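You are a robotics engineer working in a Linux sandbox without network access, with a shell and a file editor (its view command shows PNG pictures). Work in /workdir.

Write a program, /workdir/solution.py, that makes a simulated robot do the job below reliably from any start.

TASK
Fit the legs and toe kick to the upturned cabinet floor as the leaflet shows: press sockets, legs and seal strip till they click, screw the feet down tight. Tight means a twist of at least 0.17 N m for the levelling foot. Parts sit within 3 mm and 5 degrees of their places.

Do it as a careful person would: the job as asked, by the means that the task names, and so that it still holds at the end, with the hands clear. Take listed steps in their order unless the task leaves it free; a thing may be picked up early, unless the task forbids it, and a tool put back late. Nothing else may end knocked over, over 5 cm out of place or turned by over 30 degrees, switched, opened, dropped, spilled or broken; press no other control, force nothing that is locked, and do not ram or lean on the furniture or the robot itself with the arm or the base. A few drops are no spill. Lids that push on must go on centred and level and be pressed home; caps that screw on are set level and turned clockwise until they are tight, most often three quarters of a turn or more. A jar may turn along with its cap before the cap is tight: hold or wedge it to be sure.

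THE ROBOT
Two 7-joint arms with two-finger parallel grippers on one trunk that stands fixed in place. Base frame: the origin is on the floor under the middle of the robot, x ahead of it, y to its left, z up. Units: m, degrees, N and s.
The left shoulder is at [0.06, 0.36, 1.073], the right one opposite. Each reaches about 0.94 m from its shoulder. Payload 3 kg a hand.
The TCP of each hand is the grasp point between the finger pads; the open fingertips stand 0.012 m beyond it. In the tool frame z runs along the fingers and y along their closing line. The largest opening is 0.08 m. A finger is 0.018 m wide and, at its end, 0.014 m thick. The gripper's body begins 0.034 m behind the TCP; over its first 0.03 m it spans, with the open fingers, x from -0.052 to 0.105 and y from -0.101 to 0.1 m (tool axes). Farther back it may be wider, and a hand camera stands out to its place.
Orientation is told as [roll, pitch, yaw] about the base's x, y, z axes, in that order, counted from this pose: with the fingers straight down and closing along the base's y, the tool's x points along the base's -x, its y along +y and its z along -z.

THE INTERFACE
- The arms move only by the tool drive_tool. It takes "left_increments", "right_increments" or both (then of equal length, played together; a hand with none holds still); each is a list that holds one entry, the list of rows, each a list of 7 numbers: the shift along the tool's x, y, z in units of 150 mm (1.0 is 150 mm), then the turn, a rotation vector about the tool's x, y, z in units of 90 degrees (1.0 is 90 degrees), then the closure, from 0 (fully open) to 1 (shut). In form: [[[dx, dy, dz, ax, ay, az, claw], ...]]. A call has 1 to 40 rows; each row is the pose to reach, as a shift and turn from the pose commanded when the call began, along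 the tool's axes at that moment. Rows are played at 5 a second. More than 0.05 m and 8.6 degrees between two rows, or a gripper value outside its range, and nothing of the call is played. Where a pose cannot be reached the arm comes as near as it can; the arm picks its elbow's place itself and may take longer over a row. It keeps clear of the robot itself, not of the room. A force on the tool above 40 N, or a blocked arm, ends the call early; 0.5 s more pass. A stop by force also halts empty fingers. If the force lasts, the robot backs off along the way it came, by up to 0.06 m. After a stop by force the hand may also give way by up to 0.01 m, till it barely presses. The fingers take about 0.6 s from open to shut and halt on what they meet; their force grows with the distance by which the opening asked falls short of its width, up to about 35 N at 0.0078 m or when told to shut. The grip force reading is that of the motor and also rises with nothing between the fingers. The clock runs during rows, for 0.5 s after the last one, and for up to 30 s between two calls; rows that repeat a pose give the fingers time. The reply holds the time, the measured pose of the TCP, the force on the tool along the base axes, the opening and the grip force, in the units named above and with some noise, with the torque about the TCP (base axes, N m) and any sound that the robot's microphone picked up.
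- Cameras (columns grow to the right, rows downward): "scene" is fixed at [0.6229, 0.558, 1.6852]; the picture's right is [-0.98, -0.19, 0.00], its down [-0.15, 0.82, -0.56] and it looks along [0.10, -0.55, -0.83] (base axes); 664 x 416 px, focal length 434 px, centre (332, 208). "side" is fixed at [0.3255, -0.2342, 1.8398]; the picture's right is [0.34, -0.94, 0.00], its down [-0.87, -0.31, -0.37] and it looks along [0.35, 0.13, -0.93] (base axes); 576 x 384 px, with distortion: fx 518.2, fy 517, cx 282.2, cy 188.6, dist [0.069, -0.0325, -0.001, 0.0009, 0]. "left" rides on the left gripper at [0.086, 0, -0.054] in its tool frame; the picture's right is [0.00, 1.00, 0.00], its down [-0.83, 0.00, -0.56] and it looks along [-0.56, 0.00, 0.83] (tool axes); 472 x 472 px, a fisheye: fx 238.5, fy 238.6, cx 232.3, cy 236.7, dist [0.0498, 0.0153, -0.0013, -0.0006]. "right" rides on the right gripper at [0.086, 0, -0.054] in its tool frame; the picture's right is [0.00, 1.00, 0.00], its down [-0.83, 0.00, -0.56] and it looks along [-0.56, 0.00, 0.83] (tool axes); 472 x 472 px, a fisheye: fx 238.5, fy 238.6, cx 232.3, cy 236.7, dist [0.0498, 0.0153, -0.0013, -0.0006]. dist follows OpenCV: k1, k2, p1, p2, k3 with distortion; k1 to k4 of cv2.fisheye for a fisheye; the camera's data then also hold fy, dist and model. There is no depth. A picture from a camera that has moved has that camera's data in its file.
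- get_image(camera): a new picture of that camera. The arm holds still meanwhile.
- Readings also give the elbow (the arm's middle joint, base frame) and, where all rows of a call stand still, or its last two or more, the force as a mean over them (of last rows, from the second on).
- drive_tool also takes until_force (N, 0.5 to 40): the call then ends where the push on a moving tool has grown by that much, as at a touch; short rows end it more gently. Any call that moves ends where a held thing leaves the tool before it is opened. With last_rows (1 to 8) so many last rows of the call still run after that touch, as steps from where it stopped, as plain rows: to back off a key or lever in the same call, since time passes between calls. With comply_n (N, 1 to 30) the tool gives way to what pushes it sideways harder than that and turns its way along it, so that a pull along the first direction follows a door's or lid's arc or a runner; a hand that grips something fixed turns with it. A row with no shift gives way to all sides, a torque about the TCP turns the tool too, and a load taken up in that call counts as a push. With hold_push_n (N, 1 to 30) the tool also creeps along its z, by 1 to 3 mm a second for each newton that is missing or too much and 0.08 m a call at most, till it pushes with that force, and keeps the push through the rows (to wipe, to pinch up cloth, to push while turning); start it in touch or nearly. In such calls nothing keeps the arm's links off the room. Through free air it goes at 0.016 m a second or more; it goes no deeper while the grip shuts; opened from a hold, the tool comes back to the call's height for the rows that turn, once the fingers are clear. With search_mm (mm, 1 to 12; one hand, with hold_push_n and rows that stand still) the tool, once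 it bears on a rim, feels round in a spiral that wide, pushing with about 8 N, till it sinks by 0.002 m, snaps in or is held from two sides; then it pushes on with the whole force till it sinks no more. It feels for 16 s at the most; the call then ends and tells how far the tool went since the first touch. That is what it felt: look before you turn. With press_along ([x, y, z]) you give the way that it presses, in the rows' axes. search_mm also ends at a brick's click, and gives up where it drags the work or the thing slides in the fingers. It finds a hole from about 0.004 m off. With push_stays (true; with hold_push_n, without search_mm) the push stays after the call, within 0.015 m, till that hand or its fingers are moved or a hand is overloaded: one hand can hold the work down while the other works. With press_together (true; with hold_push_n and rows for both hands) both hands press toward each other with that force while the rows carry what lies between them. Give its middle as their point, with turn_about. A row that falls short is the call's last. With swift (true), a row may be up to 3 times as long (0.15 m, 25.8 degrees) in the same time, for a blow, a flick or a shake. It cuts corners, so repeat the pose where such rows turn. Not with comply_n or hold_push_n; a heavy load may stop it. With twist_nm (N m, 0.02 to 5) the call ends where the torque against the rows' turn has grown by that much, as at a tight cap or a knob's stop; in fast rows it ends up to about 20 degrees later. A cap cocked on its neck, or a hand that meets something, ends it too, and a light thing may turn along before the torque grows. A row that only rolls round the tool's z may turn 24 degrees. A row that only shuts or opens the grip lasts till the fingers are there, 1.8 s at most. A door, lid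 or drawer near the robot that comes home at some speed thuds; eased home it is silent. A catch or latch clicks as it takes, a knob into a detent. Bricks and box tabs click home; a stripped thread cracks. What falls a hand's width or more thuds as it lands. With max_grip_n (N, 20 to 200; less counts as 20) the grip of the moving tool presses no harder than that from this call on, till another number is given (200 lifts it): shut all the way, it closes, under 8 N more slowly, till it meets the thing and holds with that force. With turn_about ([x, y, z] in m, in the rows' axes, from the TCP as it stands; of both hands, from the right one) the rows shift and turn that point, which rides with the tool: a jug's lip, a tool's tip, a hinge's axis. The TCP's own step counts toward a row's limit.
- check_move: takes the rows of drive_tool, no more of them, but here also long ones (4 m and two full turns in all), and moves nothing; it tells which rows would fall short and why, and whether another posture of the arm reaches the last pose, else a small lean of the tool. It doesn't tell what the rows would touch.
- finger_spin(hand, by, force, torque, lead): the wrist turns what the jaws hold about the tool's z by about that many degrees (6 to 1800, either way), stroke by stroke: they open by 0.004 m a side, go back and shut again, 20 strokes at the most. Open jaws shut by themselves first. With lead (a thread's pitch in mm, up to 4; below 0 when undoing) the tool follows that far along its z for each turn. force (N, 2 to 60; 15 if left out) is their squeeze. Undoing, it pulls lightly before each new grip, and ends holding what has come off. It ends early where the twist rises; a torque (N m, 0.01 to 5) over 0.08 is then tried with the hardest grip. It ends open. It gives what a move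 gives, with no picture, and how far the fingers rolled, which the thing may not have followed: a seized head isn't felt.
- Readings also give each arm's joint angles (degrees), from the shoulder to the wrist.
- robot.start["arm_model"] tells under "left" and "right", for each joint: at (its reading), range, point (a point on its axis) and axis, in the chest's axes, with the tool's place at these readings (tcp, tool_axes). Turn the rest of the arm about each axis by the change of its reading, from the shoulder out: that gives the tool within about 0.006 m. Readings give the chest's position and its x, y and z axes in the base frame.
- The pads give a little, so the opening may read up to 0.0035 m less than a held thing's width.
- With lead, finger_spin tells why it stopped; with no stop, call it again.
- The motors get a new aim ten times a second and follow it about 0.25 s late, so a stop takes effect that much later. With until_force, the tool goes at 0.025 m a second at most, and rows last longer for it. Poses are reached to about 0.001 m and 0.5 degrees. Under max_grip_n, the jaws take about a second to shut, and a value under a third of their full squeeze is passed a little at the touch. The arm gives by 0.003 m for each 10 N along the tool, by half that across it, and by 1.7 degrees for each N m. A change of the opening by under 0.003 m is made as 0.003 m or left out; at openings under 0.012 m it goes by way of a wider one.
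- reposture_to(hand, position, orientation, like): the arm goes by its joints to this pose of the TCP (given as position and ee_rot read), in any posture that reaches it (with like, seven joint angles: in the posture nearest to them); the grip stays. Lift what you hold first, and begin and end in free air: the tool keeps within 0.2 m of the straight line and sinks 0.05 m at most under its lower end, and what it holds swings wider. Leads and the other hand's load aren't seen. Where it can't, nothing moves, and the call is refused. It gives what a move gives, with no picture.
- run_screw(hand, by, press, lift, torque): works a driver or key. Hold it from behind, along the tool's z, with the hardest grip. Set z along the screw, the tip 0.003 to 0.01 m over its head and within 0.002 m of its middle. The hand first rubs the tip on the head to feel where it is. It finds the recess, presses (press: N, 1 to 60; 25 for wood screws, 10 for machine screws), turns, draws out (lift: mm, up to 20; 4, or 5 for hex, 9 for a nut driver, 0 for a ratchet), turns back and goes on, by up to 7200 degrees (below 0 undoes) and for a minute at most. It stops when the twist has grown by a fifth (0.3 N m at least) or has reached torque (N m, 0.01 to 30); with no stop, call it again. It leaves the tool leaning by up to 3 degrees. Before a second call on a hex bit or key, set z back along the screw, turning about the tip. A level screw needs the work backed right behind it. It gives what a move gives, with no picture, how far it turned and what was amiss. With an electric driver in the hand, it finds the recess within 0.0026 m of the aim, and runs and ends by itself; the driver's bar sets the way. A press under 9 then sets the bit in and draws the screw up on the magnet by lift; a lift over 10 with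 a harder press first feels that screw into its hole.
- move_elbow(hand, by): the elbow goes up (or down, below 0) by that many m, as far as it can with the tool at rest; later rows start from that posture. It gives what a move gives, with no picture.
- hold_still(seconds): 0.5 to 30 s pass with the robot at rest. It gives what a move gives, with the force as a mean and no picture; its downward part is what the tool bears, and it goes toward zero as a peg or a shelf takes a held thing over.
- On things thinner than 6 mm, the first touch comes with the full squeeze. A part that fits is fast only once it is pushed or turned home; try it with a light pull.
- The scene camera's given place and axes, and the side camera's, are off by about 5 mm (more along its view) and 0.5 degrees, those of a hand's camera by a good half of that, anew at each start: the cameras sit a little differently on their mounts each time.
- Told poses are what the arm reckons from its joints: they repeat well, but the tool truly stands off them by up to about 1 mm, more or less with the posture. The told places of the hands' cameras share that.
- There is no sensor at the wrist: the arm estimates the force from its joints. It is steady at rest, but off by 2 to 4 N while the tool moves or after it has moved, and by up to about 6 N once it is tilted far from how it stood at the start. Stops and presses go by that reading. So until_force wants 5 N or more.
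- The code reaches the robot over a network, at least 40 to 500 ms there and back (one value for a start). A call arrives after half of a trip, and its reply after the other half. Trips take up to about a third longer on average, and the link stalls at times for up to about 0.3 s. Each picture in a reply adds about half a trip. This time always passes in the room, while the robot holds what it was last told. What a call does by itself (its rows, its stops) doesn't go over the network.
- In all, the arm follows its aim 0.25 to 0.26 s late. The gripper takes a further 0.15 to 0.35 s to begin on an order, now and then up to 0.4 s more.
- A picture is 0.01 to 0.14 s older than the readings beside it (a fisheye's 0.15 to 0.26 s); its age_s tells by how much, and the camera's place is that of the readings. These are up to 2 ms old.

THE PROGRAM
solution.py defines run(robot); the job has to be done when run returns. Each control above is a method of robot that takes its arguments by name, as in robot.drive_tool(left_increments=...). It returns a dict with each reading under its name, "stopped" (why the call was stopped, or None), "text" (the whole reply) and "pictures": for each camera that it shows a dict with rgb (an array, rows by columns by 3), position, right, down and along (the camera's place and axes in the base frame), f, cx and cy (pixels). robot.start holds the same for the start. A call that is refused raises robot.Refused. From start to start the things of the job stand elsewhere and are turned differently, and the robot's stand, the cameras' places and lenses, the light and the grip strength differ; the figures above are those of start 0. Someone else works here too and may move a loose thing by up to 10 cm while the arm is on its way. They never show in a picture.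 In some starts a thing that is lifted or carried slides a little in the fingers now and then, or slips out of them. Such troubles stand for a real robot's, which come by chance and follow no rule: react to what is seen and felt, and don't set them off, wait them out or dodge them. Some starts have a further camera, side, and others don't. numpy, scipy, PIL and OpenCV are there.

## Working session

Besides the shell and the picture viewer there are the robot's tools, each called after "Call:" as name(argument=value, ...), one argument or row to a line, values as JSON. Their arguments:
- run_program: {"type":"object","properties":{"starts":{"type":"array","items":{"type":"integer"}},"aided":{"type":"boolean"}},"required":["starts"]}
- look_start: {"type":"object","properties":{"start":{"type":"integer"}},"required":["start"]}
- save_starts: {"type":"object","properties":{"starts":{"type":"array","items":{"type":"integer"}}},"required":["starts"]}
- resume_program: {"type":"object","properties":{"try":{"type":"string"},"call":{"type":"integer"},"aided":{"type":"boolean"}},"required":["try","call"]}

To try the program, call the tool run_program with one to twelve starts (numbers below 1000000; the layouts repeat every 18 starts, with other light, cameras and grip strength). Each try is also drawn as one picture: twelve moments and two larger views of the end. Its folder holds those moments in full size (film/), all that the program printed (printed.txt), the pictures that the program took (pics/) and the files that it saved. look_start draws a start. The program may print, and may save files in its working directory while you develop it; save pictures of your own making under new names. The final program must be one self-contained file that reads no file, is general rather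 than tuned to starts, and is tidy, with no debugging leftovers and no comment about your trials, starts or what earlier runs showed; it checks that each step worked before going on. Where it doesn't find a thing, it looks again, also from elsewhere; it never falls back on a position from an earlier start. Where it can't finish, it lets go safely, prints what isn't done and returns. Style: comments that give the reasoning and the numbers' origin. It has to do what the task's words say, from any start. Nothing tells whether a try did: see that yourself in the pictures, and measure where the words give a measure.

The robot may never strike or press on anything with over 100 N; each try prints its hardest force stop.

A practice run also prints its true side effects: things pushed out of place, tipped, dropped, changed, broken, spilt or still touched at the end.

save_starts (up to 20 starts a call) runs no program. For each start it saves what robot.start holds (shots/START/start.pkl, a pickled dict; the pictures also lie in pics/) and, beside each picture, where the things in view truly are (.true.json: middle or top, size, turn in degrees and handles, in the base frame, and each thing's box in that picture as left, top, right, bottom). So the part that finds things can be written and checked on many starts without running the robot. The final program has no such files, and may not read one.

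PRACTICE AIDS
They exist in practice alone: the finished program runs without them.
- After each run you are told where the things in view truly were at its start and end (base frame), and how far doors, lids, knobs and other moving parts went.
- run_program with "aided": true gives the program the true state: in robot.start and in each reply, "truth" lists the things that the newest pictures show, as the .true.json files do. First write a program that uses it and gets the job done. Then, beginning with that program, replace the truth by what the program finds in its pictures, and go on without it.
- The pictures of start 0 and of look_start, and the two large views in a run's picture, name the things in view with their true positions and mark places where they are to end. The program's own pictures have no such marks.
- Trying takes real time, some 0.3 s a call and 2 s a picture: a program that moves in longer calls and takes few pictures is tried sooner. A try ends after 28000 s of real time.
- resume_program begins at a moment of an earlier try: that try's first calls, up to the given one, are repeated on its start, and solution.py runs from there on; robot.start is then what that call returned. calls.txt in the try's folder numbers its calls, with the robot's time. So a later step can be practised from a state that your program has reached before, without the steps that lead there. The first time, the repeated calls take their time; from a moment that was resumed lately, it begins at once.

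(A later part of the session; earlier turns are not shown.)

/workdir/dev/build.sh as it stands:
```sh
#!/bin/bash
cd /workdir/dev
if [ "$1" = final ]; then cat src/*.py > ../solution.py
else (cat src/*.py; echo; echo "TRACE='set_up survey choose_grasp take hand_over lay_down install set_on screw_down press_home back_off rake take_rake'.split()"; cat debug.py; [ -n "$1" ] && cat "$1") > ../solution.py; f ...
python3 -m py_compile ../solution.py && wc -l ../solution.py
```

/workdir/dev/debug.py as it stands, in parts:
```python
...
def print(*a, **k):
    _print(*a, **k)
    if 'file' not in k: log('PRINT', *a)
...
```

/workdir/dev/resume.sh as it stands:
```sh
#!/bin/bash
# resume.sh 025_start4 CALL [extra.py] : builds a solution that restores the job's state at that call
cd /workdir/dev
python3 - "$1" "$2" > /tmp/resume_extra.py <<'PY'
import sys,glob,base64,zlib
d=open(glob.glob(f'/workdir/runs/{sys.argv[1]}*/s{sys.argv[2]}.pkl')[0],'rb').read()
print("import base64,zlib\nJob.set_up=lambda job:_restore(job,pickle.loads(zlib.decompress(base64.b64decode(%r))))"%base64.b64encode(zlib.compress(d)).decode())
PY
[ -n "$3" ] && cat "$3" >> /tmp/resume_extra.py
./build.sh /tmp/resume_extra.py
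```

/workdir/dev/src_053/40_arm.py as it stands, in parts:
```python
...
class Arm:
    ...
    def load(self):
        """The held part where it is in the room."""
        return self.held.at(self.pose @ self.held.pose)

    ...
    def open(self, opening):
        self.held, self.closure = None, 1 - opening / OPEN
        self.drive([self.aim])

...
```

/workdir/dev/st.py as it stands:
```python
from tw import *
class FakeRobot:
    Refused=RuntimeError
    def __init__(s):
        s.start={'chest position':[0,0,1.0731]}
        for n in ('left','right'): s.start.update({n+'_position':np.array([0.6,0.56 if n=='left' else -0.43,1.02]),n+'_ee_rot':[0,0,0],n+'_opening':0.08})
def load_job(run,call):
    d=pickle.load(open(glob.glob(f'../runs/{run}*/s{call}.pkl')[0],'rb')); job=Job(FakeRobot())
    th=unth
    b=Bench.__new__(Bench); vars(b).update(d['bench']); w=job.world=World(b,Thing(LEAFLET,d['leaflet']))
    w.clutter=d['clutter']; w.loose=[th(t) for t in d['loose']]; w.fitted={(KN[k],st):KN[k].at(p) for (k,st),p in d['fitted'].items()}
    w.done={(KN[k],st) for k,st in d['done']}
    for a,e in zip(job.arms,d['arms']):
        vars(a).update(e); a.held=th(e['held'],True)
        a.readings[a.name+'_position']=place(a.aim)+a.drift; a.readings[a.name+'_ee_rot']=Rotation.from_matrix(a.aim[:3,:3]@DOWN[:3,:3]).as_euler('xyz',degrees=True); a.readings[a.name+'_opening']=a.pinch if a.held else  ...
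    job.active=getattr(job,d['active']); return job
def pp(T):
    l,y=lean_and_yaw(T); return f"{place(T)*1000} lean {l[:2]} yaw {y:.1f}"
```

```bash
cd /workdir/dev; python3 - <<'E'
import pickle,glob
for d,a,key in (('053_start81',80,'strip'),('053_start87',73,'strip'),('053_start90',41,'leg')):
  for n in range(a,a+5):
    r=pickle.load(open(f'../runs/{d}/v{n:03d}.pkl','rb')); print(d,n,r['call'],[(x['centre'],x['yaw'],x['tilt']) for x in r['truth'] if x['name'].endswith(key) and x['centre'][2]<0.75])
E
```

```text
053_start81 80 716 [([0.707, -0.47, 0.73], 1.0, 0)]
053_start81 81 724 [([0.639, -0.432, 0.73], 1.0, 0)]
053_start81 82 726 [([0.639, -0.432, 0.73], 1.0, 0)]
053_start81 83 730 [([0.639, -0.432, 0.73], 1.0, 0)]
053_start81 84 734 [([0.639, -0.432, 0.73], 1.0, 0)]
053_start87 73 727 [([0.739, -0.484, 0.73], 0.0, 0)]
053_start87 74 735 [([0.787, -0.512, 0.73], 0.0, 0)]
053_start87 75 737 [([0.787, -0.512, 0.73], 0.0, 0)]
053_start87 76 741 [([0.787, -0.512, 0.73], 0.0, 0)]
053_start87 77 745 [([0.787, -0.512, 0.73], 0.0, 0)]
053_start90 41 270 [([0.917, 0.25, 0.736], 176.0, 90), ([0.606, 0.234, 0.736], 99.0, 90)]
053_start90 42 282 [([0.917, 0.25, 0.736], 176.0, 90), ([0.632, 0.165, 0.736], -164.0, 90)]
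053_start90 43 284 [([0.917, 0.25, 0.736], 176.0, 90), ([0.632, 0.165, 0.736], -164.0, 90)]
053_start90 44 288 [([0.917, 0.25, 0.736], 176.0, 90), ([0.632, 0.165, 0.736], -164.0, 90)]
053_start90 45 296 [([0.917, 0.25, 0.736], 176.0, 90), ([0.632, 0.165, 0.736], -164.0, 90)]
```

```bash
cd /workdir/dev; for r in 70 72 75; do echo "== $r"; ls ../runs/050_start$r/s*.pkl | sed 's/.*\/s//; s/.pkl//' | sort -n | tail -8 | tr '\n' ' '; echo; W=170 ./B 050_start$r 0 9999 | grep "DROP\|Trouble\|found s" | tail -7; python3 - <<E
import pickle,glob
f=sorted(glob.glob('../runs/050_start$r/v*.pkl'))
for g in f[-6:]:
    r=pickle.load(open(g,'rb')); s=[(x['centre'],x['yaw'],x['tilt']) for x in r['truth'] if 'strip' in x['name']]
    if s: print(r['call'],s); break
E
done
```

```text
== 70
787 815 842 858 874 884 962 1033 
[ 854 1863.6] PRINT Trouble: the left hand did not get hold of the seal strip.
[ 871 1893.7] PRINT Trouble: the left hand did not get hold of the seal strip.
[ 879 1912.7] DROP seal strip [ 689. -144. 968.] tilt 45
[ 882 1917.1] PRINT Trouble: the seal strip slipped out of the right hand.
[ 960 2146.5] PRINT Trouble: no part of the next kind is in sight and in reach.
[1031 2378.6] PRINT Trouble: no part of the next kind is in sight and in reach.
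[1103 2591.2] PRINT Trouble: no part of the next kind is in sight and in reach.
1085 [([0.72, -0.105, 0.785], 14.0, 130)]
== 72
767 784 790 812 830 839 917 988 
[ 810 1562.1] PRINT Trouble: the seal strip slipped out of the right hand.
[ 820 1574.1] found seal strip90@[ 655. -310.3 731.2] 0.87
[ 833 1611.7] DROP seal strip [ 679. -188. 921.] tilt 55
[ 836 1615.4] PRINT Trouble: the seal strip slipped out of the right hand.
[ 915 1824.1] PRINT Trouble: no part of the next kind is in sight and in reach.
[ 986 2049.6] PRINT Trouble: no part of the next kind is in sight and in reach.
[1059 2246.9] PRINT Trouble: no part of the next kind is in sight and in reach.
1041 [([0.67, -0.108, 0.798], -135.0, 106)]
== 75
1155 1176 1187 1254 1267 1276 1356 1427 
[1087 2580.8] PRINT Trouble: the foot is not where it was.
[1135 2709.2] PRINT Trouble: the foot is not where it was.
[1271 2988.2] DROP seal strip [ 635. -176. 872.] tilt 0
[1274 2992.0] PRINT Trouble: the seal strip slipped out of the right hand.
[1354 3210.6] PRINT Trouble: no part of the next kind is in sight and in reach.
[1425 3430.3] PRINT Trouble: no part of the next kind is in sight and in reach.
[1497 3638.7] PRINT Trouble: no part of the next kind is in sight and in reach.
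1479 [([0.643, -0.177, 0.851], 63.0, 0)]
```

```bash
cd /workdir/dev; ./resume.sh 050_start75 1276
```

```text
2375 ../solution.py
```

Call:
resume_program(
  try="050_start75",
  call=1276,
  aided=true,
)

```text
start 75: the program ran to its end; ended at 3079 s after 33 calls; force stops 0; side effects: none; picture: runs/054_start75/film.png
truly, at the start (base frame, m): toe kick board middle [0.684, -0.389, 0.76], turned -176.0 degrees; leg socket middle [0.731, 0.275, 0.74], turned 33.0 degrees; leg socket middle [0.693, 0.123, 0.74], turned 85.0 degrees; leg socket middle [0.771, 0.124, 0.74], turned 23.0 degrees; leg socket middle [0.687, 0.357, 0.74], turned 13.0 degrees; cabinet leg middle [0.598, 0.17, 0.736], turned 71.0 degrees; cabinet leg middle [0.931, 0.374, 0.736], turned 160.0 degrees; cabinet leg middle [0.845, 0.251, 0.736], turned -104.0 degrees; cabinet leg middle [0.582, 0.3, 0.736], turned -14.0 degrees; levelling foot middle [0.58, -0.274, 0.736], turned 147.0 degrees; levelling foot middle [0.677, -0.289, 0.736], turned -92.0 degrees; levelling foot middle [0.768, -0.291, 0.736], turned -77.0 degrees; levelling foot middle [0.896, -0.35, 0.736], turned -98.0 degrees; floor seal strip middle [0.761, -0.484, 0.73], turned -4.0 degrees; cabinet floor panel middle [0.688, -0.085, 0.729], turned -90.0 degrees; door plank middle [0.655, 0.428, 0.732], turned 0.0 degrees
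truly, at the end (base frame, m): toe kick board middle [0.631, -0.086, 0.778], turned -90.0 degrees; leg socket middle [0.774, 0.009, 0.748], turned 90.0 degrees; leg socket middle [0.644, -0.181, 0.748], turned 1.0 degrees; leg socket middle [0.644, 0.009, 0.748], turned -90.0 degrees; leg socket middle [0.774, -0.181, 0.748], turned 0.0 degrees; cabinet leg middle [0.774, 0.009, 0.783], turned -60.0 degrees; cabinet leg middle [0.644, -0.181, 0.783], turned 94.0 degrees; cabinet leg middle [0.644, 0.009, 0.783], turned 59.0 degrees; cabinet leg middle [0.774, -0.181, 0.783], turned 60.0 degrees; levelling foot middle [0.774, 0.009, 0.824], turned -106.0 degrees; levelling foot middle [0.644, 0.009, 0.824], turned -62.0 degrees; levelling foot middle [0.644, -0.181, 0.824], turned 11.0 degrees; levelling foot middle [0.774, -0.181, 0.824], turned 52.0 degrees; floor seal strip middle [0.605, -0.086, 0.818], turned 90.0 degrees; door plank middle [0.655, 0.578, 0.732], turned 0.0 degrees; door plank middle [0.655, 0.503, 0.732], turned 0.0 degrees
All parts are fitted.
```

```bash
cd /workdir/dev; W=200 ./B 054 | head -20; ./resume.sh 050_start72 839
```

```text
[1287 3010.1] found seal strip@[ 642.5 -176.9 851.1] 0.78
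[1287 3010.1] found 
[1287 3010.1] < choose_grasp Grasp(right seal strip@[ 642.5 -176.9 851.1] g0 [ 621.54 -217.89 854.49] lean [0.67 1.31] yaw 62.8 cost 19) 0.3s 
[1296 3053.5] look 184 right HELD r seal strip err(tool) [-0.5 -0.3 -0.3] tilt 0 vs 2 yaw -1
[1296 3053.5] hold 184 seal strip moved [-0.6 0.1 -0.7] 0.1 sup 0.83
[1298 3056.2] look 185 right HELD r seal strip err(tool) [-0. -0.8 1.2] tilt 1 vs 0 yaw -0
[1298 3056.2] hold 185 seal strip moved [-0.1 -0. -1.9] 0.4 sup 0.90
[1300 3063.8] < set_on [ 604.97 -132.99 820.27] lean [ 0.15 -0.01] yaw 90.6 0.6s z 823.4
[1309 3078.9] PRINT All parts are fitted.
[1309 3078.9] END cpu 51.543419726
2375 ../solution.py
```

Call:
resume_program(
  try="050_start72",
  call=839,
  aided=true,
)

```text
start 72: the program ran to its end; ended at 2275 s after 218 calls; force stops 0; side effects: none; picture: runs/055_start72/film.png
truly, at the start (base frame, m): toe kick board middle [0.692, -0.389, 0.76], turned 180.0 degrees; leg socket middle [0.612, 0.118, 0.74], turned 137.0 degrees; leg socket middle [0.781, 0.343, 0.74], turned -28.0 degrees; leg socket middle [0.708, 0.124, 0.74], turned 65.0 degrees; leg socket middle [0.925, 0.328, 0.74], turned -129.0 degrees; cabinet leg middle [0.706, 0.285, 0.736], turned -97.0 degrees; cabinet leg middle [0.811, 0.249, 0.736], turned 162.0 degrees; cabinet leg middle [0.917, 0.25, 0.736], turned 176.0 degrees; cabinet leg middle [0.606, 0.234, 0.736], turned 99.0 degrees; levelling foot middle [0.583, -0.266, 0.736], turned -176.0 degrees; levelling foot middle [0.652, -0.294, 0.736], turned -93.0 degrees; levelling foot middle [0.784, -0.295, 0.736], turned 34.0 degrees; levelling foot middle [0.891, -0.347, 0.736], turned -23.0 degrees; floor seal strip middle [0.7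, -0.488, 0.73], turned 171.0 degrees; cabinet floor panel middle [0.688, -0.085, 0.729], turned -90.0 degrees
truly, at the end (base frame, m): toe kick board middle [0.631, -0.086, 0.778], turned -90.0 degrees; leg socket middle [0.773, 0.009, 0.748], turned -180.0 degrees; leg socket middle [0.643, 0.009, 0.748], turned -90.0 degrees; leg socket middle [0.774, -0.181, 0.748], turned 90.0 degrees; leg socket middle [0.644, -0.181, 0.748], turned -180.0 degrees; cabinet leg middle [0.773, 0.009, 0.783], turned 41.0 degrees; cabinet leg middle [0.774, -0.181, 0.783], turned 60.0 degrees; cabinet leg middle [0.644, -0.181, 0.783], turned 38.0 degrees; cabinet leg middle [0.643, 0.009, 0.783], turned -75.0 degrees; levelling foot middle [0.643, 0.009, 0.824], turned 81.0 degrees; levelling foot middle [0.774, -0.181, 0.824], turned -48.0 degrees; levelling foot middle [0.773, 0.009, 0.824], turned -160.0 degrees; levelling foot middle [0.644, -0.181, 0.824], turned 112.0 degrees; floor seal strip middle [0.605, -0.086, 0.818], turned 90.0 degrees; door plank middle [0.655, 0.578, 0.732], turned 0.0 degrees; door plank middle [0.655, 0.503, 0.732], turned 0.0 degrees
Trouble: no part of the next kind is in sight and in reach.
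Trouble: there is less room round the seal strip than it seemed.
All parts are fitted.
```

```bash
cd /workdir/dev; W=220 ./B 055 | grep -v "found $" | head -30; ./resume.sh 050_start70 884
```

```text
[ 916 1840.5] > rake list
[ 916 1840.5] PRINT Trouble: no part of the next kind is in sight and in reach.
[ 966 2022.9] found seal strip103@[ 670.8 -105.9 798. ] 0.66
[ 966 2022.9] < choose_grasp Grasp(left seal strip103@[ 670.8 -105.9 798. ] g1 AWKWARD [ 655.07 -120.96 810.2 ] lean [-9.46 -7.68] yaw -130.2 cost 25) 89.0s 
[ 976 2069.0] PRINT Trouble: there is less room round the seal strip than it seemed.
[ 978 2072.8] < choose_grasp Grasp(right seal strip103@[ 669.4 -106.2 798. ] g2 AWKWARD [ 594.42 -188.3 845.33] lean [10.23 8.88] yaw 41.0 cost 23) 80.9s 
[ 993 2125.4] look 129 right HELD r seal strip err(tool) [ 3.2 -0.5 8. ] tilt 106 vs 116 yaw 1
[ 993 2125.4] hold 129 seal strip moved [1.2 0.4 3.4] 1.0 sup 0.43
[ 993 2125.4] hold 129 seal strip moved [-2.8 1. 9.6] 2.9 sup 0.91
[ 993 2125.4] > lay_down right None
[ 993 2125.4] < choose_grasp Grasp(left seal strip138@[651.7 165.1 729.7] g2 [696.72 174.83 738.26] lean [-5.8 -1.55] yaw 15.0 cost 54) 10.9s 
[ 993 2125.4] < choose_grasp Grasp(left seal strip138@[651.7 165.1 729.7] g2 [610.72 186.16 738.26] lean [-5.2 3. ] yaw -30.0 cost 53) 14.8s 
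[ 993 2125.4] < choose_grasp None 13.8s 
[ 993 2125.4] < choose_grasp None 15.2s 
[ 993 2125.4] < choose_grasp None 15.7s 
[1003 2173.2] < lay_down None 72.5s 
[1003 2173.2] < choose_grasp Grasp(left seal strip138@[651.7 165.1 729.7] g2 [610.72 186.16 738.26] lean [-5.2 3. ] yaw -30.0 cost 53) 13.6s 
[1015 2206.7] look 131 left HELD l seal strip err(tool) [-0.4 -0.1 1.4] tilt 138 vs 138 yaw -0
[1015 2206.7] hold 131 seal strip moved [-0.3 -0.4 -0.9] 0.1 sup 0.97
[1015 2206.7] hold 131 seal strip moved [-0.7 0.8 -1.1] 0.1 sup 0.92
[1015 2206.7] > hand_over left [731.89 -17.8 919.29] lean [-66.02 0. ] yaw -179.9 Grasp(right seal strip66@[685.6 -25.7 918.9] g0 [639.56 -27.73 919.94] lean [66.02 -0. ] yaw -0.2 cost 0)
[1028 2226.9] look 132 right HELD l seal strip err(tool) [ 1.1 -0.3 1.9] tilt 65 vs 66 yaw 0
[1028 2226.9] hold 132 seal strip moved [0.6 1.5 1.8] 0.7 sup 0.72
[1028 2226.9] hold 132 seal strip moved [ 0.6 4.7 -0.5] 0.8 sup 0.62
[1041 2246.2] look 133 right HELD r seal strip err(tool) [-0.6 -0.7 1.1] tilt 64 vs 66 yaw -0
[1041 2246.2] hold 133 seal strip moved [-0.2 0.2 1.2] 0.2 sup 0.85
[1046 2253.5] look 134 right HELD r seal strip err(tool) [ 0.7 -0.4 -0.4] tilt 2 vs 0 yaw -0
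[1046 2253.5] hold 134 seal strip moved [ 0. 0.2 -1.4] 0.1 sup 0.93
[1048 2260.7] < set_on [ 605.77 -131.92 822.08] lean [-0.24 -0.01] yaw 90.5 0.5s z 824.1
[1057 2275.2] PRINT All parts are fitted.
2375 ../solution.py
```

Call:
resume_program(
  try="050_start70",
  call=884,
  aided=true,
)

```text
start 70: the program ran to its end; ended at 2356 s after 147 calls; force stops 0; side effects: none; picture: runs/056_start70/film.png
truly, at the start (base frame, m): toe kick board middle [0.668, -0.37, 0.76], turned -179.0 degrees; leg socket middle [0.628, 0.126, 0.74], turned -88.0 degrees; leg socket middle [0.59, 0.276, 0.74], turned -32.0 degrees; leg socket middle [0.757, 0.231, 0.74], turned 65.0 degrees; leg socket middle [0.757, 0.139, 0.74], turned -104.0 degrees; cabinet leg middle [0.834, 0.339, 0.736], turned -8.0 degrees; cabinet leg middle [0.667, 0.212, 0.736], turned 89.0 degrees; cabinet leg middle [0.85, 0.235, 0.736], turned 175.0 degrees; cabinet leg middle [0.542, 0.153, 0.736], turned 66.0 degrees; levelling foot middle [0.578, -0.278, 0.736], turned -177.0 degrees; levelling foot middle [0.669, -0.281, 0.736], turned -87.0 degrees; levelling foot middle [0.815, -0.287, 0.736], turned -82.0 degrees; levelling foot middle [0.902, -0.325, 0.736], turned 30.0 degrees; floor seal strip middle [0.678, -0.441, 0.73], turned 1.0 degrees; cabinet floor panel middle [0.688, -0.085, 0.729], turned -90.0 degrees; door plank middle [0.655, 0.428, 0.732], turned 0.0 degrees
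truly, at the end (base frame, m): toe kick board middle [0.631, -0.084, 0.778], turned -90.0 degrees; leg socket middle [0.773, -0.18, 0.748], turned -90.0 degrees; leg socket middle [0.643, -0.18, 0.748], turned 0.0 degrees; leg socket middle [0.773, 0.01, 0.748], turned 90.0 degrees; leg socket middle [0.643, 0.01, 0.748], turned -90.0 degrees; cabinet leg middle [0.773, -0.18, 0.783], turned 61.0 degrees; cabinet leg middle [0.643, 0.01, 0.783], turned 75.0 degrees; cabinet leg middle [0.643, -0.18, 0.783], turned 61.0 degrees; cabinet leg middle [0.773, 0.01, 0.783], turned -60.0 degrees; levelling foot middle [0.773, 0.01, 0.824], turned -167.0 degrees; levelling foot middle [0.643, 0.01, 0.824], turned 18.0 degrees; levelling foot middle [0.773, -0.18, 0.824], turned 23.0 degrees; levelling foot middle [0.643, -0.18, 0.824], turned 151.0 degrees; floor seal strip middle [0.606, -0.084, 0.818], turned 90.0 degrees; door plank middle [0.655, 0.578, 0.732], turned 0.0 degrees; door plank middle [0.655, 0.503, 0.732], turned 0.0 degrees
Trouble: no part of the next kind is in sight and in reach.
All parts are fitted.
```

```bash
cd /workdir/dev; cat t63.py; grep -n "look \|found\|survey" ../runs/055*/log.txt | head -64 | cut -c1-80 | awk '{printf "%s ", $0; if(/found/) print ""}' | sed 's/[0-9]*:\[[ 0-9.]*\]//g; s/  */ /g' | cut -c1-200;  W=220 ./B 056 | grep -v "found $" | head -8
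```

```text
from st import *
import time
for a in sys.argv[1:]:
    r,ns=a.split(':'); d=glob.glob('../runs/'+r+'*')[0]; W=load_world(d); n=int(ns)
    vs=[vload(d,n+i) for i in range(3)]; v=vs[0]; W.bench.panel=v.r['panel']; known=[t for t in v.loose if t.kind is not STRIP]+v.fitted+[W.leaflet,Thing(PANEL,W.panel)]
    tr=[(t['centre'],t['yaw'],t['tilt']) for u in vs for t in u.r['truth'] if 'strip' in t['name']][-1:]
    side=1 if v.r['name']=='left' else -1
    onp=abs(v.r['pose'][1,3]-W.panel[1,3])<0.15
    span = sorted(W.panel[1, 3] + side * np.array((-0.15, 0.2) if onp else (0.1,0.6)))
    area = np.array([[W.bench.low[0], max(span[0],W.bench.low[1]-0.02)], [W.bench.high[0], span[1]]])
    t=time.time(); out=[(judge(vs,th,known)[1],th) for th in tumbled(vs,STRIP,area,W.bench,known)]
    print(a,tr,f'{time.time()-t:.1f}s', ' | '.join(f'{s:.2f} {(th.centre*1000).round()} {bearing(th.pose[:,0]):.0f} tilt {angle(th.pose[:3,2],Z):.0f}' for s,th in sorted(out,key=lambda e:-e[0])[:3]))
 > survey right [685.56 -85.73 738.9 ] lean [0. 0.] yaw -179.9 tu look 97 right look 98 right look 99 right < survey list 0.5s found 
 > survey right [685.56 -85.73 738.9 ] lean [0. 0.] yaw -179.9 t look 100 right look 101 right look 102 right < survey list 0.2s found 
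 > survey left [685.56 -85.73 738.9 ] lean [0. 0.] yaw -179.9 tu look 103 left look 104 left look 105 left < survey list 0.3s found 
 > survey right [685.56 -85.73 738.9 ] lean [0. 0.] yaw -179.9 t look 106 right look 107 right look 108 right < survey list 0.3s found 
 > survey left [685.56 -85.73 738.9 ] lean [0. 0.] yaw -179.9 tu look 109 left look 110 left look 111 left < survey list 0.2s found 
 > survey left [685.56 -85.73 738.9 ] lean [0. 0.] yaw -179.9 tu look 112 left look 113 left look 114 left < survey list 0.2s found 
 found 
 > survey left [685.56 -85.73 738.9 ] lean [0. 0.] yaw -179.9 t look 115 left look 116 left look 117 left < survey list 0.2s found 
 > survey left [685.56 -85.73 738.9 ] lean [0. 0.] yaw -179.9 t look 118 left look 119 left look 120 left < survey list 0.2s found 
 > survey left [685.56 -85.73 738.9 ] lean [0. 0.] yaw -179.9 t look 121 left look 122 left look 123 left < survey list 0.2s found 
 > survey right [685.56 -85.73 738.9 ] lean [0. 0.] yaw -179.9 look 124 right look 125 right look 126 right < survey list 0.2s found seal strip103@[ 670.8 -105.9 798. ] 0.66 
 found 
 look 127 left found 
[ 960 2149.1] > rake list
[ 960 2149.1] PRINT Trouble: no part of the next kind is in sight and in reach.
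[ 985 2237.4] found seal strip130@[ 721. -106.2 783. ] 0.73
[ 985 2237.4] < choose_grasp Grasp(right seal strip130@[ 721. -106.2 783. ] g2 [ 680.86 -118.77 805.83] lean [-1.52 -0.39] yaw 14.2 cost 59) 4.4s 
[ 996 2287.6] look 125 right HELD r seal strip err(tool) [ 0.5 0.2 -1.3] tilt 129 vs 130 yaw -0
[ 996 2287.6] hold 125 seal strip moved [-4. 0.7 0.7] 2.5 sup 0.57
[ 996 2287.6] hold 125 seal strip moved [-0.3 0. -2.5] 0.1 sup 0.67
[ 996 2287.6] > hand_over right [ 645.43 -158.22 936.59] lean [64.29 -0. ] yaw -17.9 Grasp(left seal strip64@[ 686.5 -144.3 918.6] g0 [ 727.31 -133.04 900.36] lean [-64.29 0. ] yaw -152.4 cost 0)
```

```bash
cd /workdir/dev; cp ../runs/050_start72/world.pkl ../runs/055_start72/; cp ../runs/050_start70/world.pkl ../runs/056_start70/; grep "look \|found" ../runs/056*/log.txt | head -36 | cut -c14-60 | tr '\n' ' ' | sed 's/  */ /g' | cut -c1-900; echo; timeout 500 python3 t63.py 055:97 055:103 055:121 055:124
```

```text
 look 100 right look 101 right look 102 right found look 103 left look 104 left look 105 left found look 106 right look 107 right look 108 right found look 109 right look 110 right look 111 right found look 112 left look 113 left look 114 left found look 115 left look 116 left look 117 left found found look 118 left look 119 left look 120 left found look 121 left look 122 left look 123 left found seal strip130@[ 721. -106.2 783. ] 0 found look 124 right look 125 right HELD r seal strip err(tool) 

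055:97 [([0.67, -0.108, 0.798], -135.0, 106)] 3.7s 0.15 [ 552. -105.  736.] 91 tilt 62
055:103 [([0.67, -0.108, 0.798], -135.0, 106)] 6.3s 0.54 [662. -96. 803.] 46 tilt 33 | 0.53 [661. -92. 806.] 46 tilt 144 | 0.52 [659. -95. 800.] 46 tilt 99
055:121 [([0.67, -0.108, 0.798], -135.0, 106)] 4.2s 0.47 [688. 533. 749.] -179 tilt 69 | 0.40 [680. 536. 739.] 177 tilt 143 | 0.00 [688. 539. 739.] -180 tilt 137
055:124 [([0.67, -0.108, 0.798], -135.0, 106)] 5.7s 0.74 [ 671. -106.  798.] 46 tilt 103 | 0.74 [ 671. -106.  798.] 46 tilt 104 | 0.73 [ 671. -106.  799.] 46 tilt 26
```

```bash
cd /workdir/dev; ./build.sh
```

```text
2373 ../solution.py
```

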